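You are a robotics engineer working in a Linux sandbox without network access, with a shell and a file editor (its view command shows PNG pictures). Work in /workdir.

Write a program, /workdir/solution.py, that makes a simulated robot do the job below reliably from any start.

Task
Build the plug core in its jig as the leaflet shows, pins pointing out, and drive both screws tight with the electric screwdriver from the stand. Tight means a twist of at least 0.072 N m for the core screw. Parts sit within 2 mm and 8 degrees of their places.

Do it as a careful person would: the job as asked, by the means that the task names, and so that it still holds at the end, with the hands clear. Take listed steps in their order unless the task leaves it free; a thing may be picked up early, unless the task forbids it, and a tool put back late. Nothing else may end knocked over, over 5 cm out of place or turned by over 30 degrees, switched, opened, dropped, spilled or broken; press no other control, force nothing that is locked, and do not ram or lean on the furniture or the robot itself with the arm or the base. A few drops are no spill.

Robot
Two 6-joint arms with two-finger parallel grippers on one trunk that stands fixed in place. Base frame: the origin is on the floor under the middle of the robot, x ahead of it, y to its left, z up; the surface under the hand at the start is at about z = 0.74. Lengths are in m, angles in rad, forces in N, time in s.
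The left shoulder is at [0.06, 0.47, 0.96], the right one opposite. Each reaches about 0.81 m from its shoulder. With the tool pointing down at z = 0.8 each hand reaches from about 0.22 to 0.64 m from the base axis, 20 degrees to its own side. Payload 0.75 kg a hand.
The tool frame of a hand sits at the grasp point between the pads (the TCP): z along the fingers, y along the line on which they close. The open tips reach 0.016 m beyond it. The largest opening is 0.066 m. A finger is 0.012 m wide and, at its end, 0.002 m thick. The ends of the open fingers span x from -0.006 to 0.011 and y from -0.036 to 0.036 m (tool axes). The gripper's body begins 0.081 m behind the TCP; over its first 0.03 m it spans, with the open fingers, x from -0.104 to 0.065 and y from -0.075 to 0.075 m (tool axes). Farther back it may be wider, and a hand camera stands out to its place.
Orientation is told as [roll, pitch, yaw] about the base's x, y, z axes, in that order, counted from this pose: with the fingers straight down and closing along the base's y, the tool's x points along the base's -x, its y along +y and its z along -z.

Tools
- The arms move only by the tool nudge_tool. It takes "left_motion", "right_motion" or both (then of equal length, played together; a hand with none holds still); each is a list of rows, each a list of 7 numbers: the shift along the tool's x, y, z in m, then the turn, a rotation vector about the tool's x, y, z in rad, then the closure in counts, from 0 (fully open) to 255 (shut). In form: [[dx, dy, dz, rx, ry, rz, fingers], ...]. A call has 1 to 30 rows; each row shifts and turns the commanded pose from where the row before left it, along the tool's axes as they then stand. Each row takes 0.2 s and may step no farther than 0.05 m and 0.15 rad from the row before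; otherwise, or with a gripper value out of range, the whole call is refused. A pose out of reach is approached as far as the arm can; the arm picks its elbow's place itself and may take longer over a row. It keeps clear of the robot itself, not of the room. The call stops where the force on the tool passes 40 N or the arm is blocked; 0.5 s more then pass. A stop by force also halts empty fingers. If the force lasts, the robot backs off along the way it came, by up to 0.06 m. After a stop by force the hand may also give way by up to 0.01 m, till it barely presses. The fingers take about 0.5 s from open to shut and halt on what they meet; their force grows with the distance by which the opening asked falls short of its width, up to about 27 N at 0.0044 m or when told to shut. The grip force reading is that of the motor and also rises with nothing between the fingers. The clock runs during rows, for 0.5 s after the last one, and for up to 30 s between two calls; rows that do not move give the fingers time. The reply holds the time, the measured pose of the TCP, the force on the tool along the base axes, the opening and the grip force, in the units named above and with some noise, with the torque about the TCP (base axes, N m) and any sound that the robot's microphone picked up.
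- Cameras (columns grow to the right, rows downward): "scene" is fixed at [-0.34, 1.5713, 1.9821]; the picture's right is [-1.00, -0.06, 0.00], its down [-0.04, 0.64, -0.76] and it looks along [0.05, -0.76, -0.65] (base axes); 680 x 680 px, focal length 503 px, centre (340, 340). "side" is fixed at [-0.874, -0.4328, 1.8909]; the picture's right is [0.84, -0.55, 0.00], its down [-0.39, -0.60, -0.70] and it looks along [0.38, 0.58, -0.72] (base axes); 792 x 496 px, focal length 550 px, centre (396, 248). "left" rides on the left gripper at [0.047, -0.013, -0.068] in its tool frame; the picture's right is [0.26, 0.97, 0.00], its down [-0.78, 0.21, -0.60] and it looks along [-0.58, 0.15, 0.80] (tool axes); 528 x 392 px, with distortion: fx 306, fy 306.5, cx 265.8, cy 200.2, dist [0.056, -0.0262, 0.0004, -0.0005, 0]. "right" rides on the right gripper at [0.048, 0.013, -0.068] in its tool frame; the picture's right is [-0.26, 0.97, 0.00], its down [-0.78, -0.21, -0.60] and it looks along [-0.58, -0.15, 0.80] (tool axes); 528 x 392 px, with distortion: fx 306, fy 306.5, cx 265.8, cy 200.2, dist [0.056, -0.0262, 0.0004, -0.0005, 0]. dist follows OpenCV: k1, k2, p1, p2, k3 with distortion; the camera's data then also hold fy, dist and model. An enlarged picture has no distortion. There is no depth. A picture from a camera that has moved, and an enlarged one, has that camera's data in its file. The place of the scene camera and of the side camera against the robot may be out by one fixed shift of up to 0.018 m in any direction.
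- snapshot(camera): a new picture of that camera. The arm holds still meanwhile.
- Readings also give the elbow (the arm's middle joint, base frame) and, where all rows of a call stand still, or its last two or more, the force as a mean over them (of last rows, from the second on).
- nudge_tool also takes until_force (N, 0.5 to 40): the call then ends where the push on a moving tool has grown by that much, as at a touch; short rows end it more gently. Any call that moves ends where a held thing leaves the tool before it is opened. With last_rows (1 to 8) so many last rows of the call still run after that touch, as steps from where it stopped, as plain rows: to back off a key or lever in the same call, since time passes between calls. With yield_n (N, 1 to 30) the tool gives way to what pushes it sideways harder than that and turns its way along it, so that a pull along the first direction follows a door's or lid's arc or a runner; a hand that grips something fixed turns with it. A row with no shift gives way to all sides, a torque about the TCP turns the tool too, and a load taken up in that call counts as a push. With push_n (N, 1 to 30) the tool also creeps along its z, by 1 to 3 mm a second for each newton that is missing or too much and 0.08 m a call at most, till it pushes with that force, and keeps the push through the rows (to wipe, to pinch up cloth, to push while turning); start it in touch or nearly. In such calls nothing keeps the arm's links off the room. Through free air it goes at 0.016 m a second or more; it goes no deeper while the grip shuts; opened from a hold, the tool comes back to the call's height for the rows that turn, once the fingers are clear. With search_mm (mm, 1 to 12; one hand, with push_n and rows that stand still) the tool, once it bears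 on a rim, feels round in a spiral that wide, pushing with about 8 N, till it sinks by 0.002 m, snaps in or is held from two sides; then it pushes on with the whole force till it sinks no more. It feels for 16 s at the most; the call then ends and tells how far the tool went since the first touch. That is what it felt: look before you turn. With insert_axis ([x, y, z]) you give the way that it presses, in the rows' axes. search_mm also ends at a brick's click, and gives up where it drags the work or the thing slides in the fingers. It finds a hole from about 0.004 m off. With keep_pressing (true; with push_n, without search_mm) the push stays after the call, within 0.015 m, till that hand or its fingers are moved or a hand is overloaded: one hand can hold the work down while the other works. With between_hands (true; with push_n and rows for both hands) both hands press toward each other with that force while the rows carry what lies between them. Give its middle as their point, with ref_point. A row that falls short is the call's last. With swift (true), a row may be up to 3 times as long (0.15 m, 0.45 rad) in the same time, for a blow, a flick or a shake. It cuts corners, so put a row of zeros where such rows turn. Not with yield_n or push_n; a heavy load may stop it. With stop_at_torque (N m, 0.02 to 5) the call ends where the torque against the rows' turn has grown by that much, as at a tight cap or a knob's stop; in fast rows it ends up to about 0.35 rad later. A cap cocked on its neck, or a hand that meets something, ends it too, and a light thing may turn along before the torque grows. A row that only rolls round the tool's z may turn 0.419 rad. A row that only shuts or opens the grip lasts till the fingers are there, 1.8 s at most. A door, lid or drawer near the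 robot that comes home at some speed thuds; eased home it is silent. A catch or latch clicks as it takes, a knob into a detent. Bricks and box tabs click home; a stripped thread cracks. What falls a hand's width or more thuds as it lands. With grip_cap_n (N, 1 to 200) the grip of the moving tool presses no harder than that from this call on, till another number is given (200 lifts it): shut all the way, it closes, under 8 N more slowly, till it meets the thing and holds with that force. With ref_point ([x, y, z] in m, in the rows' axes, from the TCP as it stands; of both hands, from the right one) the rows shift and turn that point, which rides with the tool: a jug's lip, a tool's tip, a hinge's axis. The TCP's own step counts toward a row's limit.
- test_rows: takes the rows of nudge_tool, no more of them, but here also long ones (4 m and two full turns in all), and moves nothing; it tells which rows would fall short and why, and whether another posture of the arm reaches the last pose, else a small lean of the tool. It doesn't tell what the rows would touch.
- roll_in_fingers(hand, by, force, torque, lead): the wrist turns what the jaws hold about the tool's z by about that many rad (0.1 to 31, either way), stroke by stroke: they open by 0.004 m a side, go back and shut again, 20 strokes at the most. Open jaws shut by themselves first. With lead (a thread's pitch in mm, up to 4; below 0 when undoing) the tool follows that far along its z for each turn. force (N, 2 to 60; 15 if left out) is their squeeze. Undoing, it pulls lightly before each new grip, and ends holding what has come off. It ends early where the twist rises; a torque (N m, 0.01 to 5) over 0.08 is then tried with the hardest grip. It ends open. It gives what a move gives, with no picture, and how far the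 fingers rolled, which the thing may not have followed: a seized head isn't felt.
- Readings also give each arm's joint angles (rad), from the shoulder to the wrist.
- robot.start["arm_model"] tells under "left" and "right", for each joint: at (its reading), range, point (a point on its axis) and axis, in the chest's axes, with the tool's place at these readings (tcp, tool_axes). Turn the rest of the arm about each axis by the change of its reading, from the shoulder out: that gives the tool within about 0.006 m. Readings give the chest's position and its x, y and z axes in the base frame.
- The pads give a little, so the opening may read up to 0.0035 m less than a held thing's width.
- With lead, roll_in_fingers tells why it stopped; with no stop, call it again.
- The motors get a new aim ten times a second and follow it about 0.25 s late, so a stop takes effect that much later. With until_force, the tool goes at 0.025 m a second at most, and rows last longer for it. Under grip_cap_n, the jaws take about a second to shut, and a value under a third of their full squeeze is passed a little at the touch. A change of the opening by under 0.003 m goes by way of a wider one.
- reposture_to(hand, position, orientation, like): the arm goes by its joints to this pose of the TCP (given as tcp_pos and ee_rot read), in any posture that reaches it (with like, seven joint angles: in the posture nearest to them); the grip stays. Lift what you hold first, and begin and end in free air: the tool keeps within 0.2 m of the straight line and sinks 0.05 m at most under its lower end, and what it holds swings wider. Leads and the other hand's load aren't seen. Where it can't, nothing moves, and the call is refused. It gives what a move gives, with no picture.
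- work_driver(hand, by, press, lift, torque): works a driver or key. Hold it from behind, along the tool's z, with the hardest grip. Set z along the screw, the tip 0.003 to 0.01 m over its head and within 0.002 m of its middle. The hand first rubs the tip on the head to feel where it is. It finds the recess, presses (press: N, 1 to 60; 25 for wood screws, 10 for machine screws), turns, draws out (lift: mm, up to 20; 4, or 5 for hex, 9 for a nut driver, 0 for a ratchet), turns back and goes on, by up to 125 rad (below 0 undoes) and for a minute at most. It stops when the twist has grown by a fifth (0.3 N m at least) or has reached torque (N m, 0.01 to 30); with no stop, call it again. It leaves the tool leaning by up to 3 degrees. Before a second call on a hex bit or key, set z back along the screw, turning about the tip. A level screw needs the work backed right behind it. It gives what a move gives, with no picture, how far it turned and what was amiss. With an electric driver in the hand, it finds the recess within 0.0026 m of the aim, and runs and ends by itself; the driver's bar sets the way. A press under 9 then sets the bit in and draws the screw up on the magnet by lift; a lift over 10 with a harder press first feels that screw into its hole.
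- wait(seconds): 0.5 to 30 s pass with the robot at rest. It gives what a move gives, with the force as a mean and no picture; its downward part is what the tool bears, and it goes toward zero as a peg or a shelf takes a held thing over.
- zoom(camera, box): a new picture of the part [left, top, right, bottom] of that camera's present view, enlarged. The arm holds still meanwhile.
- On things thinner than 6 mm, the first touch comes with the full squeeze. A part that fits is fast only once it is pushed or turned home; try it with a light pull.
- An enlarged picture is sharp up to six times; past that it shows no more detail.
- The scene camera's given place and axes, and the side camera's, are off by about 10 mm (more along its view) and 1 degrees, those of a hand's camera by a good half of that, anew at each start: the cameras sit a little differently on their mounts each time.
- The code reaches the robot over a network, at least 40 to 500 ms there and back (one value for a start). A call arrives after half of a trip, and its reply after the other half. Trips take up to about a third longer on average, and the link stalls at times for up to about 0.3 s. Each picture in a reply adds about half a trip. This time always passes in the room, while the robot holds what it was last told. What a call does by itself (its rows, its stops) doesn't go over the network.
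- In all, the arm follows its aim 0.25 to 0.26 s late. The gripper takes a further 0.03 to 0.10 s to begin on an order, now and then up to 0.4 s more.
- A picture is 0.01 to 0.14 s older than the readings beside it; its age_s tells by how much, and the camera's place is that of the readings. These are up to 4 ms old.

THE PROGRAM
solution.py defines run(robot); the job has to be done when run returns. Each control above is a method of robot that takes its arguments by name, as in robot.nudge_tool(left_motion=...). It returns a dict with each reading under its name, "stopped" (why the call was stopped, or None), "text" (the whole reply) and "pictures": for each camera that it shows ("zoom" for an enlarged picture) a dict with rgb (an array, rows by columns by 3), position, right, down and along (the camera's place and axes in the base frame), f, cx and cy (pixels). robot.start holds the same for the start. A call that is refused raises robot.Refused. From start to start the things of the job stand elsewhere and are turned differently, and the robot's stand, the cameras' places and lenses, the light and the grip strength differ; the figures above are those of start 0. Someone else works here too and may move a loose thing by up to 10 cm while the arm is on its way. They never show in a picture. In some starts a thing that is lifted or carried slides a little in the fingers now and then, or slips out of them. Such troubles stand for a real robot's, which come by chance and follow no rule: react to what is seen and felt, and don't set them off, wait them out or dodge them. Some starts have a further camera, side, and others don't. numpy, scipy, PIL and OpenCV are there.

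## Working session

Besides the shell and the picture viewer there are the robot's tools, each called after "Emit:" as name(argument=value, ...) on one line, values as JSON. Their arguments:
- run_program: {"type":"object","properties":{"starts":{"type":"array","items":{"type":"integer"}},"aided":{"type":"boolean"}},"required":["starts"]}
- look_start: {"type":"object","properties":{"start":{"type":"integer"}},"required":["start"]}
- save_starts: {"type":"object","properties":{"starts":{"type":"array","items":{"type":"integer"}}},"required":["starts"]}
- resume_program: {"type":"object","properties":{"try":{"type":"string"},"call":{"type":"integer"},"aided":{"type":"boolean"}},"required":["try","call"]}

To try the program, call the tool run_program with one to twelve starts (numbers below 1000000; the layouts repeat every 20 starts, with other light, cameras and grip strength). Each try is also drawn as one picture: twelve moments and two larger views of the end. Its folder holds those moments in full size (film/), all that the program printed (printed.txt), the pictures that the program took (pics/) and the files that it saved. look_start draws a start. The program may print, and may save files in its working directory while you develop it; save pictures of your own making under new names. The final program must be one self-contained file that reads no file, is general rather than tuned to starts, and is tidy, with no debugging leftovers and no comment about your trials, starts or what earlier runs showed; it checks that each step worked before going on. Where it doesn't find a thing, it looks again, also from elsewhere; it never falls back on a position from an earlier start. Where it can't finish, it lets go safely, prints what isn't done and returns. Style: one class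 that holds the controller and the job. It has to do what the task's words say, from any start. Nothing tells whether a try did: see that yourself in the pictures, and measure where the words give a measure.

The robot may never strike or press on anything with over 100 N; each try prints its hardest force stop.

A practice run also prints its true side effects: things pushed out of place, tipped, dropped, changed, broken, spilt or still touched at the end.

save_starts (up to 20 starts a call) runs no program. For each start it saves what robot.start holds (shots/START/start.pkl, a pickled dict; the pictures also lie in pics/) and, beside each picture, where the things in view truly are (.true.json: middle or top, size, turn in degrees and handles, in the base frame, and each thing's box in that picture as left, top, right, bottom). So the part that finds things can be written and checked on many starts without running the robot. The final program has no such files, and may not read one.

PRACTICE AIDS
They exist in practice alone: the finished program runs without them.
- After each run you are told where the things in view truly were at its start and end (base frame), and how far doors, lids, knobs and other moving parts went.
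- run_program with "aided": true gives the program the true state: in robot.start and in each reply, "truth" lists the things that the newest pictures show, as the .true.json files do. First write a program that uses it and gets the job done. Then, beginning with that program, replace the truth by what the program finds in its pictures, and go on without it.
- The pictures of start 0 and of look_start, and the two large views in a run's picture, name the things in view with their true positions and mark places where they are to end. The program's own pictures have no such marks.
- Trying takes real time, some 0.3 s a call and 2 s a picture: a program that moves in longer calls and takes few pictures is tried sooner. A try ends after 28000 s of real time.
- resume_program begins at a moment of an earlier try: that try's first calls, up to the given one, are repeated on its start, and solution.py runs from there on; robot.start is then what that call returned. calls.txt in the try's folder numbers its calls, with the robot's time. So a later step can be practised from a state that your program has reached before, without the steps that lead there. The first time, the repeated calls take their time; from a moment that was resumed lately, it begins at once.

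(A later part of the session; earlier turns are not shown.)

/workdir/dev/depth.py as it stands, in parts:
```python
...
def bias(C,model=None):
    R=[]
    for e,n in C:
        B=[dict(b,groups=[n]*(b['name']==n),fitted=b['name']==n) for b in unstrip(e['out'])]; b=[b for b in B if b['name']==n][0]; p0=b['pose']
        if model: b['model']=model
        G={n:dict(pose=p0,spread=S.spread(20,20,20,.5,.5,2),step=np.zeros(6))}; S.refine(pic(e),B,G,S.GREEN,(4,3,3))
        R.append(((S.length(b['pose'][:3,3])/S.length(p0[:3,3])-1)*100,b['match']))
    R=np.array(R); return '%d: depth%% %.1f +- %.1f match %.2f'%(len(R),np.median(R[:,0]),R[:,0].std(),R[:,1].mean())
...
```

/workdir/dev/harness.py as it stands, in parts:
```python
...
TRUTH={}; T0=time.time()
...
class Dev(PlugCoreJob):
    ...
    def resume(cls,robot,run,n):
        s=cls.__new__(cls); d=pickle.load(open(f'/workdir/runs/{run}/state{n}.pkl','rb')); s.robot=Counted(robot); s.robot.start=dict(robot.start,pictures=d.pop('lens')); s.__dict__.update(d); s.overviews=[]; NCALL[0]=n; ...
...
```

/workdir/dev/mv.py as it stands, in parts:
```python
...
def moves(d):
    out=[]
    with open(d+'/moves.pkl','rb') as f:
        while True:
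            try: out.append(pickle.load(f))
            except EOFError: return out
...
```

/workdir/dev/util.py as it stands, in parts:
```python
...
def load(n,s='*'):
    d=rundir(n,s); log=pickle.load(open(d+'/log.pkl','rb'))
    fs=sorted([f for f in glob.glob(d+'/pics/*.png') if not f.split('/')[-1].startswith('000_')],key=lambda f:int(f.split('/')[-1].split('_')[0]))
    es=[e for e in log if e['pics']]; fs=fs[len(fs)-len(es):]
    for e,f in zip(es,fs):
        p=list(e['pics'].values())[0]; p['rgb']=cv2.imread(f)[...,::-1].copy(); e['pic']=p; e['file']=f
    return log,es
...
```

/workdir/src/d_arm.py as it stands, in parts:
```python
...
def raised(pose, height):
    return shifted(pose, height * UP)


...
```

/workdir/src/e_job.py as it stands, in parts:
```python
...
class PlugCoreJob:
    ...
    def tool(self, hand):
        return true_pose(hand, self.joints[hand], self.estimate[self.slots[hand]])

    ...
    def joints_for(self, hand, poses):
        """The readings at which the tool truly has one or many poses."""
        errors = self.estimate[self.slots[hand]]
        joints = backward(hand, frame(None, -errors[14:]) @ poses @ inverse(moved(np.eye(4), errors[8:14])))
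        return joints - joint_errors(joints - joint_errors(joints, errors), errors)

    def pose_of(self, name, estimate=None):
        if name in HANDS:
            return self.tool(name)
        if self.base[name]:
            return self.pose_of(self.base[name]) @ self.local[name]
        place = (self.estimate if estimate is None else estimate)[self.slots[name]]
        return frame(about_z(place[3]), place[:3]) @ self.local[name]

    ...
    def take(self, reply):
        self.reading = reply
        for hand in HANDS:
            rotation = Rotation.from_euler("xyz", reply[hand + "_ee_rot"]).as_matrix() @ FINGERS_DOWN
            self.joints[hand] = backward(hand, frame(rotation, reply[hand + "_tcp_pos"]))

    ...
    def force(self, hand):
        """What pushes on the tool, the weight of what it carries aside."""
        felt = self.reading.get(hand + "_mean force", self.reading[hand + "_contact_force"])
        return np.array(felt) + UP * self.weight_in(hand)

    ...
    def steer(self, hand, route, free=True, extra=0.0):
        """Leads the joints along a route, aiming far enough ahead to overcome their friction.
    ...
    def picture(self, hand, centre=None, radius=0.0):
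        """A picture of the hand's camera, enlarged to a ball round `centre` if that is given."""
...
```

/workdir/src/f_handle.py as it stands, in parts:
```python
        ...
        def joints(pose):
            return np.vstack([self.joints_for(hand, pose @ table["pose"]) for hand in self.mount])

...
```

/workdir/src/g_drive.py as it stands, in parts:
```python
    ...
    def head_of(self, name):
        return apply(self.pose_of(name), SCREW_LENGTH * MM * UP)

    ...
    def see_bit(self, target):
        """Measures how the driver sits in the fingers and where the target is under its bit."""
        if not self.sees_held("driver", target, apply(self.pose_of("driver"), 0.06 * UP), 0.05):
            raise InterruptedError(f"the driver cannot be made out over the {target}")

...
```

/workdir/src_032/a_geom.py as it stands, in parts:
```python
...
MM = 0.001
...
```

```bash
cd /workdir && cat src/d_arm.py | sed -n 1,135p; cat dev/x.py; sed -n '750,762p' runs/036_start35/calls.txt | cut -c1-150
```

```text
# ---------------------------------------------------------------- the arms

UPPER_ARM, FOREARM, HAND = 0.30594, 0.30, 0.19974
SHOULDERS = {"left": np.array([0.06, 0.47, 0.96]), "right": np.array([0.06, -0.47, 0.96])}
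STRAIGHTEST = 0.3
LOWEST = np.array([-2.0, -1.2, STRAIGHTEST + 0.05, -2.9, 0.25, -2.9])
HIGHEST = np.array([2.0, 1.38, 2.6, 2.9, 2.1, 2.9])
PLAY = np.array([4.5, 11.0, 4.5, 2.5, 1.0, 3.0]) * 0.001
PLAY_PER_NEWTON = np.array([0, 1.8, 0, 0, 0, 0]) * 0.001
STIFFNESS = np.array([90.0, 265.0, 227.0, 90.0, 90.0, 15.0])
TIP = np.array([4.2, 0.0, 15.5]) * MM
PLATFORM_TOP, PLATFORM_EDGE = 0.834, 180


def forward(hand, joints):
    """The tool's pose for the angles of waist, shoulder, elbow and the three wrist joints."""
    upper_arm = about_z(joints[0]) @ about_y(joints[1])
    forearm = upper_arm @ about_y(joints[2])
    tool = forearm @ about_z(joints[3]) @ about_y(joints[4]) @ about_z(joints[5])
    return frame(tool, SHOULDERS[hand] + UPPER_ARM * upper_arm[:, 2] + FOREARM * forearm[:, 2] + HAND * tool[:, 2])


def backward(hand, poses):
    """Joint angles for one or many poses of the tool; the arm points at those out of reach."""
    wrist = poses[..., :3, 3] - HAND * poses[..., :3, 2] - SHOULDERS[hand]
    span = length(wrist)
    waist = np.arctan2(wrist[..., 1], wrist[..., 0])
    elbow = np.arccos(np.clip((span ** 2 - UPPER_ARM ** 2 - FOREARM ** 2) / (2 * UPPER_ARM * FOREARM), -1, 1))
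    elbow = np.maximum(elbow, STRAIGHTEST)
    shoulder = (np.arccos(wrist[..., 2] / span)
                - np.arctan2(FOREARM * np.sin(elbow), UPPER_ARM + FOREARM * np.cos(elbow)))
    forearm = Rotation.from_euler("ZY", np.stack([waist, shoulder + elbow], -1)).as_matrix()
    rest = forearm.swapaxes(-1, -2) @ poses[..., :3, :3]
    return np.stack([waist, shoulder, elbow, np.arctan2(rest[..., 1, 2], rest[..., 0, 2]),
                     np.arccos(np.clip(rest[..., 2, 2], -1, 1)), np.arctan2(rest[..., 2, 1], -rest[..., 2, 0])], -1)


def arm_jacobian(hand, joints, point):
    """How a point of the tool shifts and the tool turns (base axes) per radian of each joint."""
    rotation, pivot, axes, pivots = np.eye(3), SHOULDERS[hand], [], []
    for angle, axis, link in zip(joints, (2, 1, 1, 2, 1, 2), (0, UPPER_ARM, FOREARM, 0, 0, HAND)):
        rotation = rotation @ (about_z if axis == 2 else about_y)(angle)
        axes.append(rotation[:, axis])
        pivots.append(pivot)
        pivot = pivot + link * rotation[:, 2]
    return np.hstack([np.cross(axes, pivot + rotation @ point - pivots), axes]).T


def gap_between(pose, goal, point):
    return np.r_[apply(goal, point) - apply(pose, point), turn_vector(goal[:3, :3] @ pose[:3, :3].T)]


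def sag(hand, joints, load=0.0):
    """By how much the joints rest off their aim under the arm's own weight and a load (N) at the fingertips."""
    weight = np.array([0, 10.5, 8.5, 7.0, 7.0, 7.0])
    torques = weight * arm_jacobian(hand, joints, (-0.015, 0, -0.11))[2] + load * arm_jacobian(hand, joints, TIP)[2]
    return -torques / STIFFNESS


def joint_errors(joints, errors):
    """What the joint readings lack: a constant for each, and the bending of shoulder and elbow."""
    forearm = FOREARM * np.sin(joints[..., 1] + joints[..., 2])
    levers = np.stack([UPPER_ARM * np.sin(joints[..., 1]) + forearm, forearm], -1)
    return errors[:6] + levers * errors[6:8] @ np.eye(6)[1:3]


def true_pose(hand, joints, errors):
    """The tool's pose given the errors of the joints, of the hand's mounting, and a shift for the rest."""
    return shifted(moved(forward(hand, joints + joint_errors(joints, errors)), errors[8:14]), errors[14:])


def strain(joints, slack=0.0):
    """A cost that rises near the ends of the joints' ranges and is infinite beyond them."""
    room = np.minimum(joints - LOWEST, HIGHEST - joints)
    return np.where(room.min(-1) > -min(slack, 0.05), 2 * np.sum(np.maximum(1 - room / 0.3, 0) ** 2, -1), np.inf)


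def wrist_turn(name, start, end):
    """The cost of turning the wrist between two postures; the driver must not be swung over."""
    return (end - start) ** 2 @ (0, 0, 0, 1 if name == "driver" else 0.02, 0, 0.01)


def hand_pose(tip, heading, pitch):
    """The tool with its fingertips at a point; with pitch they lean away from the camera's side."""
    rotation = about_z(heading) @ about_y(-pitch) @ FINGERS_DOWN
    return frame(rotation, tip - rotation @ TIP)


def raised(pose, height):
    return shifted(pose, height * UP)


def hand_points(opening):
    """Points on the fingertips, the fingers and the rest of the hand, in the tool's frame."""
    def fingers(heights):
        rims = [np.c_[finger_section(z, opening, side), [z] * 4] for z in heights for side in (1, -1)]
        return np.vstack([(rim * k + np.roll(rim, 1, 0) * (3 - k)) / 3 for rim in rims for k in range(3)])

    rail = lattice((-30, -5, 20), np.linspace(-75, 75, 9), (-81, -105))
    bracket = lattice((-104, -85, -65, -45), (-22, 0, 22), (-96, -120))
    camera = lattice((35, 62), (-28, -9, 9, 28), (-62, -95))
    wrist = np.vstack([np.c_[arc(35, count=8), [z] * 8] for z in range(-220, -110, 20)])
    return [points * MM for points in (fingers((15.5, 13, 10.5, 8, 5.5, 3)), fingers(range(-72, 1, 9)),
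                                       np.vstack([rail, bracket, camera, wrist]))]


def forearm_points(hand, joints):
    """Points along the underside of the forearm, for many postures."""
    waist, shoulder, forearm = joints[:, :1], joints[:, 1:2], joints[:, 1:2] + joints[:, 2:3]
    along = np.linspace(0, FOREARM, 12)
    out = UPPER_ARM * np.sin(shoulder) + along * np.sin(forearm)
    up = UPPER_ARM * np.cos(shoulder) + along * np.cos(forearm) - 0.035
    return np.concatenate([np.stack([out * np.cos(waist) - side * np.sin(waist),
                                     out * np.sin(waist) + side * np.cos(waist), up], -1)
                           for side in (-0.03, 0, 0.03)], 1) + SHOULDERS[hand]


# ---------------------------------------------------------------- room to move

def height_maps(bodies):
    """Heights over the bench in cells of a millimetre, widened by 0, 3, 10 and 22 cells."""
    above = frame(np.diag([1.0, -1.0, -1.0]), (0.45, 0, TABLE + 200))
    sheet = {"rgb": np.zeros((1600, 900, 0)), "f": 200 / MM, "centre": np.array([450.0, 800.0])}
    nearness = render(sheet, [dict(body, pose=inverse(above) @ body["pose"]) for body in bodies], GREEN)[1]
    heights = np.maximum(above[2, 3] - 1 / np.maximum(nearness, 1e-3), TABLE).astype(np.float32)
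    heights[:, :PLATFORM_EDGE] = PLATFORM_TOP
    return [cv2.dilate(heights, np.ones((2 * cells + 1,) * 2, np.uint8)) for cells in (0, 3, 10, 22)]


def height_under(heights, points):
    columns = np.clip(np.rint(points[..., 0] / MM).astype(int), 0, heights.shape[1] - 1)
    rows = np.clip(np.rint(800 - points[..., 1] / MM).astype(int), 0, heights.shape[0] - 1)
    return heights[rows, columns]


RUN,N,NAME,REPS='032_start42',678,'first screw',2
def run(robot):
    j=Dev.resume(robot,RUN,N); name=NAME
    if j.base.get('driver') not in HANDS: j.take_driver()
    else: j.take(robot.start); j.load['right']=0; j.reset_aim('right'); j.get_clear()
    hand,att=j.base['driver'],j.goals_of('driver'); c=j.easiest('driver',att)
    goal=lambda h: frame(att[c][:3,:3],j.head_of(name)+h*MM*UP)@inverse(j.local['driver']); bit=lambda: j.local['driver'][:3,3]
    offset=lambda:(j.pose_of('driver')[:3,3]-j.head_of(name))/MM
    P=[]
    def shots(tag):
        for k in range(3):
            p=j.picture(hand,apply(j.pose_of('driver'),(0,0,.008)),.014); tr=[(q['centre'][2],q.get('yaw',q.get('now'))) for q in TRUTH['all'] if q['name'].endswith(('screw','shaft'))]
            P.append((tag,p['rgb'].astype('u1'),p['f'],p['centre'],inverse(j.camera(hand))@j.pose_of('driver'),tr)); print(tag,'%.1f'%j.force(hand)[2],tr)
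    for rep in range(REPS):
        j.travel(hand,goal(20))
        for level in(5,2): j.see_bit('cover'); j.approach(hand,goal(level),bit(),level*.35*MM)
        j.load[hand]=-2.5; j.stir(hand,[goal(-3)]*8,[MM]*7+[0],bit()); j.see_bit('cover'); start=offset()[2]
        for f,l,rows in((5.7,3,1),(11,5,1),(14,5,10),(15,5,5)):
            j.load[hand]=-f; j.steer(hand,[j.joints_for(hand,goal(start-l))]*rows,False); shots('%d'%f)
        j.load[hand]=0; j.steer(hand,[j.joints_for(hand,goal(offset()[2]-1))],False); j.steer(hand,[j.joints_for(hand,raised(j.tool(hand),30*MM))],False); j.probe('up'); shots('up')
    pickle.dump(P,open('stall.pkl','wb'))
750 1095.8 s zoom
751 1097.1 s nudge_tool
752 1099.5 s nudge_tool
753 1101.5 s nudge_tool
754 1103.5 s nudge_tool
755 1105.5 s nudge_tool
756 1106.5 s nudge_tool
757 1106.7 s zoom
758 1107.9 s zoom
759 1109.0 s nudge_tool
760 1112.5 s nudge_tool
761 1112.8 s zoom
762 1114.0 s nudge_tool
```

```bash
cd /workdir && cat > dev/x.py <<'E'
RUN,N0,N='036_start35',738,757
def again(robot,RUN,N0,N):
    j=Dev.resume(robot,RUN,N0); NCALL[0]=N; j.take(robot.start)
    with open(f'/workdir/runs/{RUN}/moves.pkl','rb') as f:
        while True:
            m=pickle.load(f)
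            if m['n']>N: break
            j.aim[m['hand']]=m['aim']; j.bias[m['hand']]=m['bias']
    return j
def run(robot):
    j=again(robot,RUN,N0,N); hand=j.base['driver']; name='second screw'
    offset=lambda:(j.pose_of('driver')[:3,3]-j.head_of(name))/MM
    def tr(tag):
        F=j.force(hand); j.picture(hand,j.head_of(name),.04)
        print(tag,F,offset(),[(q['name'][-5:],*[round(v*1000) for v in (q.get('pivot') or q['centre'])],q.get('tilt')) for q in TRUTH['all'] if q['name'].endswith(('screw','shaft','core shell'))])
    j.see_bit('cover'); tr('start')
    j.lean[hand]=np.zeros(6); j.steer(hand,[j.joints[hand]]*3,False); tr('relax')
    T=j.tool(hand)
    for h in (2,4,6,8,10,13,16,20,30):
        j.steer(hand,[j.joints_for(hand,raised(T,h*MM))]*3,False); tr(h)
E
./mk x
```

```text
(no output)
```

Emit:
resume_program(try="036_start35", call=757, aided=true)

```text
start 35: the program ran to its end; ended at 1127 s after 22 calls; force stops 0; side effects: hc tools power is still touched; picture: runs/037_start35/film.png
truly, at the start (base frame, m): core shell middle [0.455, 0.241, 0.75], turned 68.0 degrees; core cover middle [0.426, 0.164, 0.752], turned -104.0 degrees; contact fork middle [0.358, -0.124, 0.752], turned -68.0 degrees; contact fork middle [0.378, -0.172, 0.752], turned -68.0 degrees; divider middle [0.398, -0.222, 0.752], turned -68.0 degrees; thermal cutout middle [0.29, 0.158, 0.748], turned -157.0 degrees; prong carrier middle [0.332, -0.176, 0.752], turned -68.0 degrees; core screw middle [0.349, -0.218, 0.755], turned -68.0 degrees; core screw middle [0.361, -0.248, 0.755], turned -68.0 degrees; electric cross screwdriver middle [0.539, -0.23, 0.899], turned -90.0 degrees; shell tray middle [0.438, 0.21, 0.747],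 turned -104.0 degrees; way bar (green end pushed in: it drives in; red: o middle [0.534, -0.23, 0.848], slid to 0.005 (shut -0.005, open 0.005); core parts holder middle [0.357, -0.18, 0.745], turned -68.0 degrees; core leaflet middle [0.747, 0.076, 0.873], turned -75.0 degrees; safety shutter middle [0.44, 0.457, 0.75], turned -90.0 degrees
truly, at the end (base frame, m): core shell middle [0.47, -0.015, 0.758], turned -90.0 degrees; core cover middle [0.469, -0.014, 0.768], turned -90.0 degrees; contact fork middle [0.476, -0.016, 0.764], turned 90.0 degrees; contact fork middle [0.463, -0.016, 0.764], turned 90.0 degrees; divider middle [0.469, -0.016, 0.764], turned -90.0 degrees; thermal cutout middle [0.47, 0.004, 0.764], turned -92.0 degrees; prong carrier middle [0.469, -0.046, 0.764], turned -90.0 degrees; core screw middle [0.486, -0.01, 0.769], turned -11.0 degrees; core screw middle [0.453, -0.01, 0.769], turned -27.0 degrees; electric cross screwdriver middle [0.453, -0.009, 0.96], turned -81.0 degrees; way bar (green end pushed in: it drives in; red: o middle [0.448, -0.01, 0.91], slid to 0.005 (shut -0.005, open 0.005); electric cross screwdriver shaft middle [0.453, -0.01, 0.857], turned to -9229.2 degrees (shut 0.0, open 360.0); core parts holder middle [0.36, -0.18, 0.745], turned -68.0 degrees; rocker switch middle [0.375, 0.515, 0.765], turned -90.0 degrees; shell tray middle [0.438, 0.21, 0.747], turned -104.0 degrees; surge module middle [0.375, 0.573, 0.754], turned -90.0 degrees
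truly, parts that move: way bar (green end pushed in: it drives in; red: o slides from -5 (shut) to 5 (open) mm: 5 at the start, 5 to 5 on the way, 5 at the end; electric cross screwdriver shaft turns from 0 (shut) to 360 (open) degrees: -9229.2 at the start, -9229.2 to -9229.2 on the way, -9229.2 at the end
start [2.4 3.4 0.2] [-0.6   1.25 -5.46] [('shell', 470, -16, 758, 1), ('screw', 487, -11, 770, 1), ('screw', 454, -11, 769, 1), ('shaft', 454, -11, 777, None)]
relax [ 2.92  2.51 -1.34] [-0.55  1.82 -4.95] [('shell', 470, -15, 758, 0), ('screw', 487, -11, 769, 0), ('screw', 454, -10, 769, 0), ('shaft', 454, -10, 778, None)]
2 [ 2.89  1.78 -2.01] [-0.82  1.88  0.31] [('shell', 470, -15, 758, 0), ('screw', 486, -10, 769, 0), ('screw', 453, -10, 769, 0), ('shaft', 454, -10, 783, None)]
4 [-1.1  -0.8  -0.03] [-1.    1.38 -0.39] [('shell', 470, -15, 758, 0), ('screw', 486, -10, 769, 0), ('screw', 453, -10, 769, 0), ('shaft', 453, -11, 782, None)]
6 [ 0.4   0.47 -2.12] [-2.48  0.89 -0.81] [('shell', 470, -15, 758, 0), ('screw', 486, -10, 769, 0), ('screw', 453, -10, 769, 0), ('shaft', 452, -11, 782, None)]
8 [ 1.    0.68 -2.27] [-1.83  1.45  1.58] [('shell', 470, -15, 758, 0), ('screw', 486, -10, 769, 0), ('screw', 453, -10, 769, 0), ('shaft', 452, -11, 784, None)]
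10 [ 0.34  0.45 -2.4 ] [-1.59  1.87  3.15] [('shell', 470, -15, 758, 0), ('screw', 486, -10, 769, 0), ('screw', 453, -10, 769, 0), ('shaft', 453, -10, 786, None)]
13 [ 0.06 -0.07 -2.24] [-1.9   1.76  6.08] [('shell', 470, -15, 758, 0), ('screw', 486, -10, 769, 0), ('screw', 453, -10, 769, 0), ('shaft', 452, -10, 789, None)]
16 [ 0.22  0.28 -1.95] [-2.16  1.9   8.9 ] [('shell', 470, -15, 758, 0), ('screw', 486, -10, 769, 0), ('screw', 453, -10, 769, 0), ('shaft', 452, -10, 792, None)]
20 [ 0.35  0.51 -2.26] [-1.25  1.9  14.19] [('shell', 470, -15, 758, 0), ('screw', 486, -10, 769, 0), ('screw', 453, -10, 769, 0), ('shaft', 453, -10, 797, None)]
30 [ 0.96  0.29 -2.05] [-1.4   1.63 24.75] [('shell', 470, -15, 758, 0), ('screw', 486, -10, 769, 0), ('screw', 453, -10, 769, 0), ('shaft', 453, -11, 807, None)]
```

```bash
cd /workdir && cat src/b_shapes.py; sed -n '135,260p' src/d_arm.py
```

```text
# ---------------------------------------------------------------- the things of the job

GREEN, BLUE, ORANGE, RED = (62, 110, 88), (60, 105, 220), (225, 100, 55), (205, 45, 40)
BLACK, GREY, STEEL, PALE = (45, 45, 46), (112, 118, 126), (175, 180, 182), (205, 208, 200)
IVORY, BRASS, CHROME = (245, 242, 220), (225, 195, 105), (130, 134, 136)

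JIG_FLOOR, SHELL_FLANGE, SHELL_TOP, SLOT_FLOOR, STAND_TOP = 12.0, 8.0, 12.0, 4.0, 70.0
SCREW_HOLE, SCREW_LENGTH, SCREW_TRAVEL = 16.5, 21.0, 4.6
FOOTPRINTS = {"shell": (50, 50), "fork": (22, 4), "divider": (26, 3), "cutout": (8, 12), "carrier": (11, 17),
              "cover": (50, 50), "screw": (5, 5)}
POCKETS = {"first fork": (-52, 22), "second fork": (0, 22), "divider": (54, 22), "cutout": (-62, -22),
           "carrier": (-22, -22), "first screw": (32, -22), "second screw": (64, -22)}


def kind_of(name):
    return name.split()[-1]


def at(x, y, z):
    return frame(None, np.array([x, y, z]) * MM)


def jig_shape():
    rear = np.vstack([(-14.1, 31.1), box(-36.2, 0, -31.1, 31.1, 5)[5:15], (-14.1, -31.1),
                      arc(25.6, 236.5, 123.5, count=14)])
    corners = box(0, 46.3, -31.1, 31.1, 5)
    front = np.vstack([(14.1, -31.1), corners[15:], corners[:5], (14.1, 31.1), arc(25.6, 56.5, 29.3, count=4),
                       (35.6, 12.5), (35.6, -12.5), arc(25.6, -29.3, -56.5, count=4)])
    return solid(prism(box(-62, 62, -46, 46, 5), 0, JIG_FLOOR, STEEL, wall=GREEN, trust=(0.5, 0, 0)),
                 *[prism(pad, JIG_FLOOR, JIG_FLOOR + 6, IVORY, trust=(1, 0, 0)) for pad in (rear, front)])


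def holder_shape():
    pockets = []
    for name, place in POCKETS.items():
        x, y = np.array(FOOTPRINTS[kind_of(name)]) / 2 + 0.8
        pockets.append(((arc(x, count=16) if kind_of(name) == "screw" else box(-x, x, -y, y)) + place, SLOT_FLOOR, 0.5))
    return solid(prism(box(-82, 82, -41.85, 41.85, 7.8), 0, 10, ORANGE, wall=0.4 * np.array(ORANGE), pockets=pockets))


def shell_shape():
    slots = [box(-5.45, 17.35, 4.25, 9.3), box(-5.45, 17.35, -9.3, -4.25), box(-7.95, 18.85, -2.05, 2.05),
             box(-18.4, -9.7, -6.35, 6.35), box(20.65, 32.4, -8.9, 8.9),
             arc(2.75, centre=(0, SCREW_HOLE), count=16), arc(2.75, centre=(0, -SCREW_HOLE), count=16)]
    return solid(prism(keyhole(25, 35, 12), 0, SHELL_FLANGE, 0.75 * np.array(GREY)),
                 prism(keyhole(22, 35, 12), SHELL_FLANGE, SHELL_TOP, GREY, wall=0.5 * np.array(GREY),
                       pockets=[(slot, SLOT_FLOOR, 0.3) for slot in slots], trust=(1, 1, 0)))


def cover_shape():
    holes = [(arc(2.95, centre=(0, y), count=16), 14.5, 0.3) for y in (SCREW_HOLE, -SCREW_HOLE)]
    return solid(prism(arc(25, 30, 330, count=36), 0, 14, GREY, trust=(0, 1, 0.3)),
                 prism(keyhole(25, 32.9, 11.1), 14, 16, GREY, pockets=holes))


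def fork_shape():
    prongs = [prism(box(x, x + 7.9, -2, 2), 10, 16, BRASS, trust=(0.6, 0.3, 0), bevel=0.5) for x in (-11, 3.1)]
    return solid(prism(box(-11, 11, -2, 2), 0, 11.2, BRASS, trust=(0.6, 0.6, 1), bevel=0.4), *prongs)


def carrier_shape():
    pins = [prism(box(5.5, 23.5, y - 0.75, y + 0.75), 7, 13, PALE, trust=(1, 0, 0)) for y in (-6.35, 6.35)]
    return solid(prism(box(-5.5, 5.5, -8.5, 8.5), 0, 16, 1.3 * np.array(BLACK), bevel=0.6), *pins)


def screw_shape():
    return solid(prism(arc(2.5, count=16), 0, 16, BLACK, wall=BLACK),
                 prism(arc(4.3), 16, 21, BLACK, wall=BLACK, trust=(1, 1, 1)))


def driver_shape():
    chrome, plastic = {"wall": CHROME, "trust": (1, 1, 1)}, {"wall": BLACK, "trust": (1, 1, 1)}
    return solid(prism(arc(0.85, count=12), 0, 5.5, CHROME, top=arc(2.9, count=12), **chrome),
                 prism(arc(2.9, count=12), 5.5, 23, CHROME, **chrome),
                 prism(arc(3.35, count=12), 23, 86, CHROME, wall=CHROME, trust=(0, 0.5, 0)),
                 prism(arc(7), 86, 94, BLACK, top=arc(13.8), **plastic),
                 prism(arc(13.8), 94, 117, BLACK, **plastic),
                 prism(box(-21, 21, -21, 21, 6), 116, 220, BLACK, bevel=2.8, **plastic),
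                 prism(box(-4, 4, -30, -13), 99, 107, RED, wall=RED, trust=(0.3, 0.3, 0.3)))


def finger_section(z, opening, side):
    """The outline of one finger at the height z of the tool's frame."""
    x0, x1, inner, outer = (np.interp(z, (-81, -50, -30, 15.5), row) for row in
                            ((-30, -23.1, -16.3, -0.8), (22, 22.2, 18.2, 9.1), (4, 5, 4.4, 0.2), (28, 28, 21.7, 1.7)))
    return box(x0, x1, *sorted(side * (opening / 2 + y) for y in (inner, outer)))


def fingers_shape(opening):
    return solid(*[prism(finger_section(z0, opening, side), z0, z1, BLACK, top=finger_section(z1, opening, side),
                         wall=BLACK, trust=(trust, trust, 0))
                   for side in (1, -1) for z0, z1, trust in ((-30, 15.5, 1), (-50, -30, 0), (-70, -50, 0))])


SHAPES = {
    "jig": jig_shape(), "shell": shell_shape(), "cover": cover_shape(), "fork": fork_shape(),
    "carrier": carrier_shape(), "screw": screw_shape(), "driver": driver_shape(), "holder": holder_shape(),
    "divider": solid(prism(box(-13, 13, -1.5, 1.5), 0, 16, 1.3 * np.array(BLACK), bevel=0.5)),
    "cutout": solid(prism(box(-3.85, 3.85, -5.85, 5.85), 0, 16, IVORY, wall=0.7 * np.array(IVORY), trust=(1, 1, 1),
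                          bevel=0.35)),
    "tray": solid(prism(box(-105, 105, -55, 55, 12), 0, 14, BLUE, pockets=[(box(-99, 99, -49, 49, 9), 4, 0.95)])),
    "stand": solid(prism(box(-52, 52, -35.4, 35.4), 0, STAND_TOP, PALE, wall=0.72 * np.array(PALE),
                         pockets=[(arc(5.3, count=16), 6, 0.3)], trust=(1, 1, 0.5)),
                   prism(box(-72, 72, -10, 10), 0, 5, STEEL, trust=(0, 0, 0))),
    "leaflet": solid(prism(box(-210, 210, 0, 193), 0, 265, PALE, top=box(-210, 210, 130, 140), wall=PALE)),
}


def size_of(name):
    return np.ptp(SHAPES[kind_of(name)]["points"], axis=0).max()



def headroom(heights, poses, points):
    """For each pose, how far the lowest of the points that it carries is above what lies under it."""
    placed = points @ poses[:, :3, :3].swapaxes(1, 2) + poses[:, None, :3, 3]
    return np.min(placed[..., 2] - height_under(heights, placed), 1)


# ---------------------------------------------------------------- ways to lie and to be held

ALIKE_AFTER = {"fork": 180, "divider": 180, "cutout": 180, "screw": 30, "tray": 180, "stand": 180}
SIDES = [(0, 0), (90, 0), (-90, 0), (180, 0), (0, -90), (0, 90)]
RESTS = {"fork": SIDES[:2] + SIDES[3:5], "divider": SIDES[:2], "carrier": SIDES[:5], "cutout": SIDES[:2] + SIDES[5:],
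         "screw": [(83.6, 0), (180, 0)], "driver": SIDES[1:3] + SIDES[4:]}
PAD = TIP - 5 * MM * UP
TIP_CORNERS = TIP + np.array([(-5, 0, 0), (5, 0, 0)]) * MM


def symmetries(kind):
    """The moves after which a thing is the same as before."""
    flips = [np.eye(4)] + [frame(turn((np.pi, 0, 0)), 16 * MM * UP)] * (kind in ("divider", "cutout"))
    return [frame(about_z(angle * DEG)) @ flip for flip in flips for angle in range(0, 360, ALIKE_AFTER.get(kind, 360))]


def laid_down(kind, rotation):
    """The thing in that attitude on a floor at z = 0, with its middle over the origin."""
    points = SHAPES[kind]["points"] @ rotation.T
    return frame(rotation, -np.r_[points.mean(0)[:2], points[:, 2].min()])


def laid_flat(pose, rest, floor):
    """The pose nearest to the given one in which a thing has that attitude on a floor of that height."""
    on_floor = pose @ inverse(rest)
    return frame(about_z(yaw_of(on_floor)), (*on_floor[:2, 3], floor)) @ rest


def resting_poses(kind):
    return [laid_down(kind, turn(np.r_[tilt, 0] * DEG)) for tilt in RESTS.get(kind, SIDES[:1])]


def leaning_poses(kind):
    """Attitudes some 25 degrees apart in which a thing may have come to lean against something."""
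    steepest = 31 if size_of(kind) > 0.04 else 91 if kind in ("divider", "cutout") else 166
    sides = {"screw": 1, "fork": 180, "divider": 180, "cutout": 180}.get(kind, 360)
    return [laid_down(kind, turn((tilt * DEG, 0, 0)) @ about_z(side * DEG)) for tilt in range(15, steepest, 25)
            for side in np.arange(0, sides, min(60, 25 / np.sin(tilt * DEG)))]


def skewed(angle):
    """A sideways lean of the hand about its pads, in degrees; a part follows it when the fingers shut."""
    return frame(turn((angle * DEG, 0, 0)), PAD) @ frame(None, -PAD)


def grips(across, width, cost, middle, leans, *levels):
    """Ways to pinch a thing along `across`, with the pads at `middle` (mm): the tool's pose, width and cost.

    A level is a direction that may be up, and how high the fingertips then are over the middle;
    the hand leans from the first such direction by each of the angles given.
    """
    up, ways = levels[0][0], []
    for side, lean in itertools.product((1, -1), leans):
        back = turn(lean * DEG * across) @ up
        rotation = np.c_[np.cross(back, side * across), side * across, -back]
        corners = (TIP_CORNERS - PAD) @ rotation.T
        pad = np.array(middle) * MM + sum((level * MM - min(corners @ way)) * way for way, level in levels)
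        camera_low = rotation[:, 0] @ up < 0 and len(levels) == 1
        ways.append((frame(rotation, pad - rotation @ PAD), width, cost + (lean / (25 if camera_low else 40)) ** 2))
    return ways


def block_grips(size, middle, costs):
    """Grips on a block that has any side up, and those by which it can be tipped over onto the next side."""
    def level(up, depth):
        half = abs(up @ size) / 2
        return up, max(half - depth, 0.8 - half)

    ways = []
    for across, width, cost in zip(np.eye(3), size, costs):
        for up in [turn(angle * DEG * across).round() @ np.roll(across, 1) for angle in range(0, 360, 90)]:
            if cost is None:
                break
            ways += grips(across, width, cost, middle, range(-48, 49, 6 if up[2] else 16), level(up, 8))
            ways += grips(across, width, cost + 2, middle, range(-48, 49, 8) if up[2] else (), level(up, 5.5))
            ways += grips(across, width, cost + 1, middle, range(36, 55, 3),
                          level(up, 10.5), level(np.cross(across, up), 10.5))
    return ways


def round_grips(width, height, closings, cost):
    """Grips on an upright round thing; `cost` rises with the turn away from closing along its y."""
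    return [way for closing in closings
            for way in grips(about_z(closing * DEG)[:, 0], width, cost[0] + cost[1] * abs(closing - 90),
                             (0, 0, height), range(-48, 49, 6), (UP, 0))]


def grip_table():
    ways = {kind: block_grips((*FOOTPRINTS[kind], 16), (0, 0, 8), costs) for kind, costs in
            (("fork", (0, 3, 2)), ("divider", (0, 3, 1)), ("cutout", (1, 0, 1)), ("carrier", (None, 0, 0)))}
    ways["screw"] = (block_grips((8.6, 8.6, 11), (0, 0, 15.5), (0, None, None))
                     + round_grips(8.6, 13, range(30, 180, 30), (0, 0)))
    ways["shell"] = (round_grips(50, 2.5, (80, 90, 100), (0, 0.02)) + round_grips(50, 4.7, range(40, 141, 10), (1.5, 0))
                     + grips(np.eye(3)[1], 24, 2, (29, 0, 4.7), range(-48, 49, 6), (UP, 0)))
    ways["cover"] = round_grips(50, 7, range(40, 141, 10), (0, 0.01)) + round_grips(50, 11, (60, 90, 120), (2, 0))
    ways["driver"] = [(hand_pose(0.135 * UP, heading * DEG, pitch * DEG), 42, abs(pitch + 72) / 30 + heading % 180 / 9)
                      for heading in range(0, 360, 90) for pitch in range(-90, -64, 5)]
    return {kind: dict(zip(("pose", "width", "cost"), map(np.array, zip(*rows)))) for kind, rows in ways.items()}


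GRIPS = grip_table()
```

```bash
cd /workdir && sed -n '/^def keyhole/,$p' src/a_geom.py; grep -h -E "recognise . (stand|jig|holder|tray) .* True" runs/03[0-6]_start*/log.txt | sed -E 's/.*True (\w+) ([0-9.]+)\/.*/\1 \2/' | sort | awk '{a[$1]=a[$1]" "$2} END{for(k in a) print k":"a[k]}'
```

```text
def keyhole(radius, nose, half_width):
    angle = np.arcsin(half_width / radius) / DEG
    return np.vstack([arc(radius, angle, 360 - angle, count=36), (nose, -half_width), (nose, half_width)])


def inset(outline, distance):
    inward = unit(np.roll(outline, -1, 0) - outline)[:, ::-1] * (-1, 1)
    before = np.roll(inward, 1, 0)
    return outline + distance * (inward + before) / (1 + np.sum(inward * before, 1))[:, None]


def prism(outline, z0, z1, colour, top=None, pockets=(), wall=None, trust=(1, 1, 0.3), pose=None, bevel=0):
    """Faces and edges of an upright solid with an anticlockwise outline.

    `top` is the upper outline where it differs, a pocket is (outline, height of its floor, shade),
    and `trust` weighs the upper, upright and lower edges as evidence in a picture.
    """
    pose = np.eye(4) if pose is None else pose
    colour = np.array(colour, float)
    wall = 0.6 * colour if wall is None else np.array(wall, float)
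    axis = pose[:3, 2]
    faces, edges = [], []

    def ring(points, z):
        return apply(pose, np.c_[points, np.full(len(points), z)] * MM)

    def add_walls(rings, shades, weights):
        count = len(rings[0])
        bands = [unit(np.cross(np.roll(high, -1, 0) - low, high - np.roll(low, -1, 0)))
                 for low, high in zip(rings, rings[1:])]
        normals = [[-axis] * count, *bands, [axis] * count]
        for (k, low), i in itertools.product(enumerate(rings), range(count)):
            j = (i + 1) % count
            edges.append((low[i], low[j], normals[k][i], normals[k + 1][i], weights[2 * (2 * k < len(rings))]))
            if k < len(bands):
                high = rings[k + 1]
                faces.append(([np.array([low[i], low[j], high[j], high[i]])], bands[k][i], shades[k]))
                edges.append((low[i], high[i], bands[k][i - 1], bands[k][i], weights[1]))

    rings, shades = [ring(outline, z0 + bevel), ring(outline if top is None else top, z1 - bevel)], [wall]
    if bevel:
        rings, shades = [ring(inset(outline, bevel), z0), *rings, ring(inset(outline, bevel), z1)], [wall, wall, colour]
    add_walls(rings, shades, trust)
    lid = [rings[-1]]
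    for rim, floor, shade in pockets:
        lid.append(ring(rim[::-1], z1))
        add_walls([ring(rim[::-1], floor), lid[-1]], [shade * colour], (trust[0], 0, 0))
        faces.append(([ring(rim, floor)], axis, shade * colour))
    faces += [(lid, axis, colour), (rings[:1], -axis, wall)]
    return faces, [edge for edge in edges if edge[4] > 0]


def solid(*prisms):
    """Several prisms as one model, in arrays."""
    faces = [face for part in prisms for face in part[0]]
    edges = [edge for part in prisms for edge in part[1]]
    loops, count = [], 0
    for face in faces:
        ends = count + np.cumsum([0] + [len(loop) for loop in face[0]])
        loops.append([slice(a, b) for a, b in zip(ends, ends[1:])])
        count = ends[-1]
    model = {"points": np.vstack([loop for face in faces for loop in face[0]]), "loops": loops,
             "centre": np.array([face[0][0].mean(0) for face in faces]),
             "normal": np.array([face[1] for face in faces]),
             "colour": np.array([face[2] for face in faces])}
    for k, key in enumerate(("start", "end", "one side", "other side", "trust")):
        model[key] = np.array([edge[k] for edge in edges])
    return model


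stand: 0.69 0.90 0.90 0.90 0.93 0.94 0.94 0.94 0.94 0.95 0.95 0.95 0.96 0.96 0.96 0.96 0.97 0.97 0.97 0.97 0.97 0.98 0.98 0.98 0.98 0.98 0.98 0.99 0.99 0.99 0.99 1.00 1.00 1.00 1.00 1.00 1.00 1.00 1.00 1.00 1.00 1.00
holder: 0.91 0.92 0.92 0.92 0.92 0.92 0.92 0.93 0.93 0.93 0.93 0.93 0.94 0.94 0.95 0.95 0.95 0.95 0.95 0.95 0.95 0.95 0.96 0.96 0.96 0.96 0.96 0.96 0.97 0.97 0.97 0.97 0.97 0.97 0.97 0.97 0.97 0.97 0.98 0.98 0.98 0.98
jig: 0.99 0.99 0.99 0.99 1.00 1.00 1.00 1.00 1.00 1.00 1.00 1.00 1.00 1.00 1.00 1.00 1.00 1.00 1.00 1.00 1.00 1.00 1.00 1.00 1.00 1.00 1.00 1.00 1.00 1.00 1.00 1.00 1.00 1.00 1.00 1.00 1.00 1.00 1.00 1.00 1.00 1.00
tray: 0.78 0.85 0.86 0.88 0.88 0.88 0.89 0.89 0.90 0.90 0.90 0.90 0.91 0.92 0.92 0.92 0.92 0.92 0.92 0.92 0.93 0.94 0.94 0.95 0.96 0.96 0.96 0.96 0.96 0.97 0.97 0.97 0.97 0.99 0.99 0.99 0.99 1.00 1.00 1.00 1.00 1.00
```

```bash
cd /workdir && python dev/ov.py 36_35 791 792 && cp v/m.png v/m1.png && python dev/ov.py 36_23 12 19 660 && cat dev/ov.py
```

```text
# overlay viewer: python dev/ov.py RUN [call numbers...]
import sys; sys.path[:0]=['/workdir','/workdir/dev']
from util import *
import solution as S
def fits(d):
    out=[]
    with open(d+'/fits.pkl','rb') as f:
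        while True:
            try: out.append(pickle.load(f))
            except EOFError: return out
def unstrip(B): return [dict(b,model=S.SHAPES[b['model']] if isinstance(b['model'],str) else S.fingers_shape(b['model'])) for b in B]
def pic(e): return dict(rgb=cv2.imdecode(e['png'],1).astype('f'),f=e['f'],centre=e['centre'])
def draw(p,B,label='',z=1):
    im=cv2.resize(p['rgb'].astype('u1'),None,fx=z,fy=z,interpolation=cv2.INTER_CUBIC); dr=S.render(p,B,S.GREEN)
    for b in B:
        ed=S.visible_edges(p,b,dr,5.0)
        for q,t in zip(ed['pixel'],ed['trust']):
            x,y=np.rint((q+.5)*z-.5).astype(int); im[y:y+1+(z>1),x:x+1+(z>1)]=(255,0,255) if b.get('fitted') else (0,255,255)
    cv2.putText(im,label,(4,14),0,0.45,(255,255,0)); return im
def rd(r): return glob.glob(f'/workdir/runs/{int(r.split("_")[0]):03d}_start{r.split("_")[1] if "_" in r else "*"}')[0]
if __name__=='__main__':
    F=fits(rd(sys.argv[1])); ns=[int(a) for a in sys.argv[2:]]
    T=[draw(pic(e),unstrip(e['out']),f"{e['n']} "+' '.join('%s %.2f'%(b['name'][-6:],b['match']) for b in e['out'] if b['fitted'] and b['shown']>0),2 if len(ns)<3 else 1) for e in F if e['n'] in ns]
    save(T,min(3,len(T)) if len(T)!=4 else 2)
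```

View /workdir/v/m1.png

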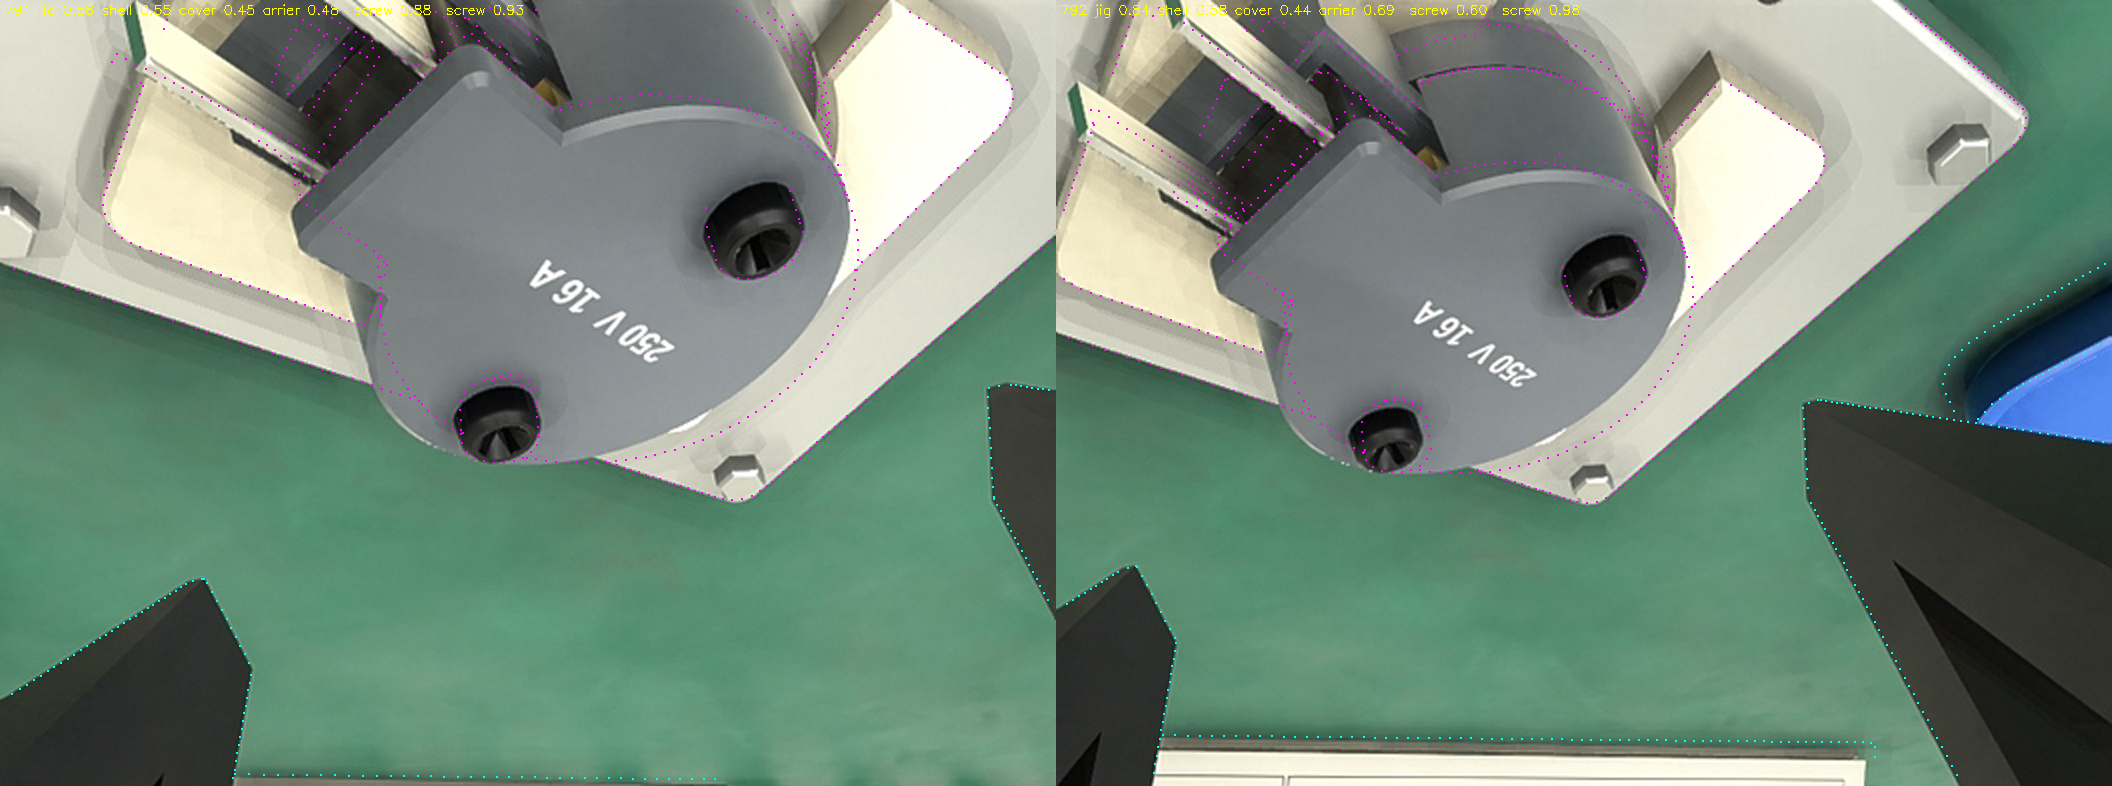

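View /workdir/v/m.png

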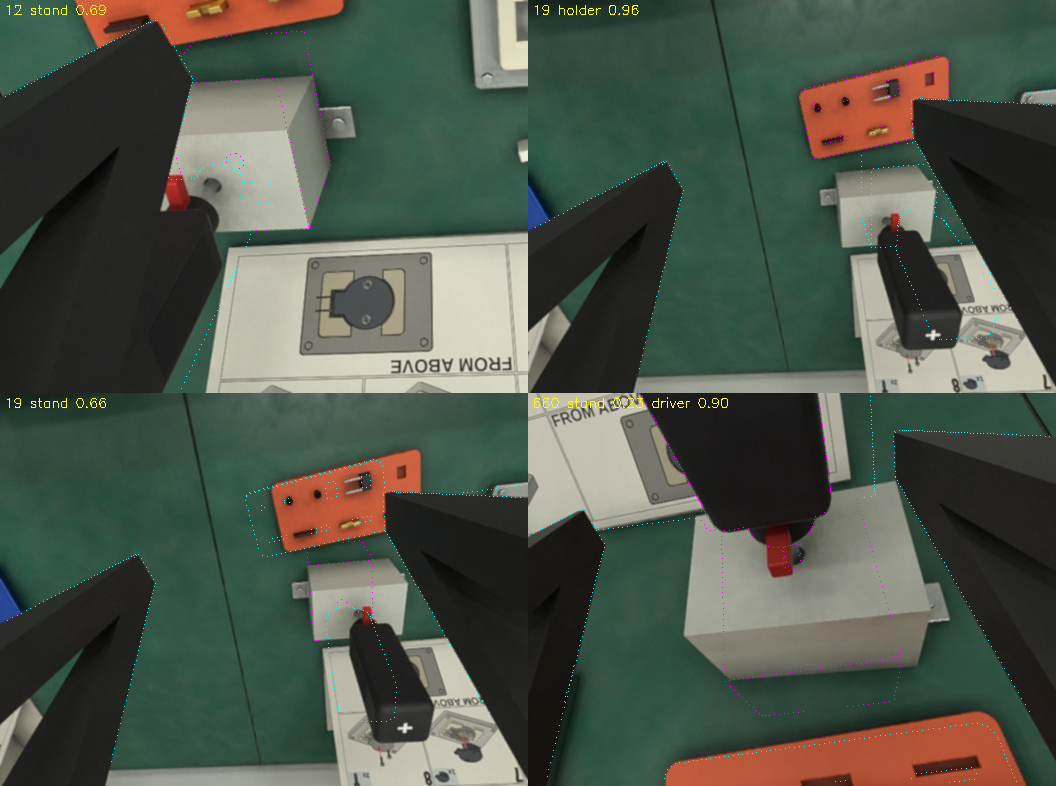

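```bash
cd /workdir && awk '/STEP free_hands/{p=1} p' runs/036_start79/log.txt | grep -v -E "MAP|ERR|CHECKP|TRUTH" | cut -c1-200; ./lg 36_79 979 1016 200; grep -h -E "^\[[0-9]+\]   study . (stand|jig|holder|tray) [0-9.]+/[0-9]+ \([^)]*\)$" runs/03[3-6]_start*/log.txt | sed -E 's/.*study . (\w+) ([0-9.]+)\/.*/\1 \2/' | sort | awk '{n[$1]++; if(n[$1]<=16) a[$1]=a[$1]" "$2} END{for(k in a) print k,n[k]":"a[k]}'; grep -h " odd " runs/03[3-6]_start*/log.txt | awk '{print $3,$4}' | sort -k1,1 -k2n | tr '\n' ';'
```

```text
[1173] STEP free_hands
[1174]  travel l [-0.79  1.35  0.3  -1.22  0.78 -1.76] (110.3 -117.3 21.5 | -1.1 -0.5 0.2)
[1175]   study l driver 0.82/782 (-0.1 -0.1 0.1 | -0.2 0.3 -0.4)
[1176]   study l stand 0.97/315 (-1.1 -1.4 1.2 | -0.1 -0.0 0.2) driver 0.85/792 (0.0 -0.0 0.3 | 0.0 -0.2 -0.2)
[1176]   HOLD driver True (0.1 -0.0 0.2 | 0.1 -0.1 -0.3) tilt 1>1 true 2
[1176]   held True 
[1200]   approach 24 (111.4 -114.4 13.2 | -0.0 -0.1 0.1)
[1201]   study l driver 0.80/782 (-0.1 -0.0 -0.1 | -0.2 0.4 -0.2)
[1202]   study l stand 1.00/285 (0.3 -1.4 0.0 | -0.0 0.0 0.1) driver 0.86/792 (-0.1 0.0 0.2 | -0.0 0.0 0.0)
[1202]   HOLD driver True (-0.1 0.0 0.2 | -0.0 0.0 0.0) tilt 0>0 true 0
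[1202]   held True 
[1226]   approach 24 (109.0 -113.5 6.7 | 0.3 0.3 -0.2)
[1228]   lower 2 (110.1 -113.9 6.2 | 0.0 -0.0 -0.1) [-2.6  3.2  0.7] 
[1249]   approach 21 (111.2 -117.5 5.9 | -0.6 -0.5 -0.6)
[1316]   approach 67 (112.5 -117.6 6.9 | -1.0 -0.3 -0.1)
[1322]   approach 4 (2.0 -1.4 5.8 | -0.3 -0.6 -0.3)
[1323]   study l stand 0.99/667 (0.7 0.1 -0.8 | -0.2 0.0 -0.1) driver 0.42/12 (-0.1 0.2 0.0 | -0.0 -0.0 0.0)
[979]STOPPED stopped in row 6 (right hand): the held thing left the tool; the commanded pose is now the measured one
[980]MISHAP stopped in row 6 (right hand): the held thing left the tool; the commanded pose is now the measured one
[983]approach 3 (0.1 -0.6 -1.0|-0.2 0.3 0.2)
[984]approach 1 (1.6 -0.1 -2.5|-0.4 0.0 -0.2)
[988]travel r [ 0.71  1.12  0.56 -0.02  1.43 -0.55] (0.4 1.6 0.1|0.3 0.1 0.3)
[989]study r jig 0.88/775 (0.3 0.4 -0.4|0.4 -0.9 -0.1)
[990]recognise r driver [560.93 138.27] True driver 0.86/544 (-5.3 -39.1 13.8|-0.1 0.2 1.4) 2.1s
[990]PLAN driver left lean -25 (np.int64(42), 0) at (556.6 -32.9 760.3|-91.3 90.0 0.0) None 0.7s
[995]travel l [-0.5   1.14  0.73 -0.46  1.06  1.24] (-0.7 -1.1 -6.7|0.3 0.2 -0.2)
[996]study l driver 0.95/1113 (-0.1 -4.8 0.1|0.4 -0.0 0.1)
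[999]approach 3 (0.5 -0.7 1.0|-0.1 -0.1 -0.0)
[1000]study l driver 0.90/1150 (0.2 0.2 -0.5|0.4 -0.1 0.0)
[1001]approach 1 (0.1 0.5 0.1|-0.1 -0.2 0.0)
[1006]lower 4 (1.9 -0.8 1.5|-0.4 -0.8 0.2) [-3.7  1.8  0. ] 
[1008]pinch driver 42 41.9
[1011]approach 3 (-0.8 0.2 2.3|-0.1 0.0 0.1)
[1012]approach 1 (-0.2 0.2 -0.3|0.2 0.1 -0.1)
[1014]travel l [-0.69  0.97  0.97 -1.35  0.47 -1.58] (-0.7 -2.2 2.9|-0.6 -0.5 -0.3)
[1015]study l jig 0.71/687 (-0.7 0.3 -2.9|-0.1 0.0 -0.0) cover 0.57/523 (-1.2 0.3|-1.0) shell 0.66/105 (-1.4 0.1|-2.0) carrier 0.47/15 (-0.0 0.0|-0.0) 1screw 0.35/55 (-0.1 0.1 -1.3|-0.0 -0.0 0.0) 2scr
[1015]held True 
stand 74: 0.55 0.57 0.60 0.63 0.66 0.77 0.91 0.92 0.93 0.93 0.93 0.94 0.94 0.94 0.94 0.94
holder 246: 0.87 0.88 0.88 0.89 0.90 0.90 0.91 0.91 0.91 0.91 0.91 0.91 0.91 0.91 0.92 0.92
jig 100: 0.76 0.84 0.88 0.96 0.97 0.97 0.97 0.98 0.98 0.98 0.98 0.98 0.99 0.99 0.99 0.99
tray 58: 0.71 0.73 0.79 0.79 0.80 0.80 0.81 0.82 0.83 0.83 0.83 0.84 0.84 0.87 0.89 0.89
holder 27;holder 33;jig 70;jig 134;stand 199;stand 227;stand 373;stand 380;
```

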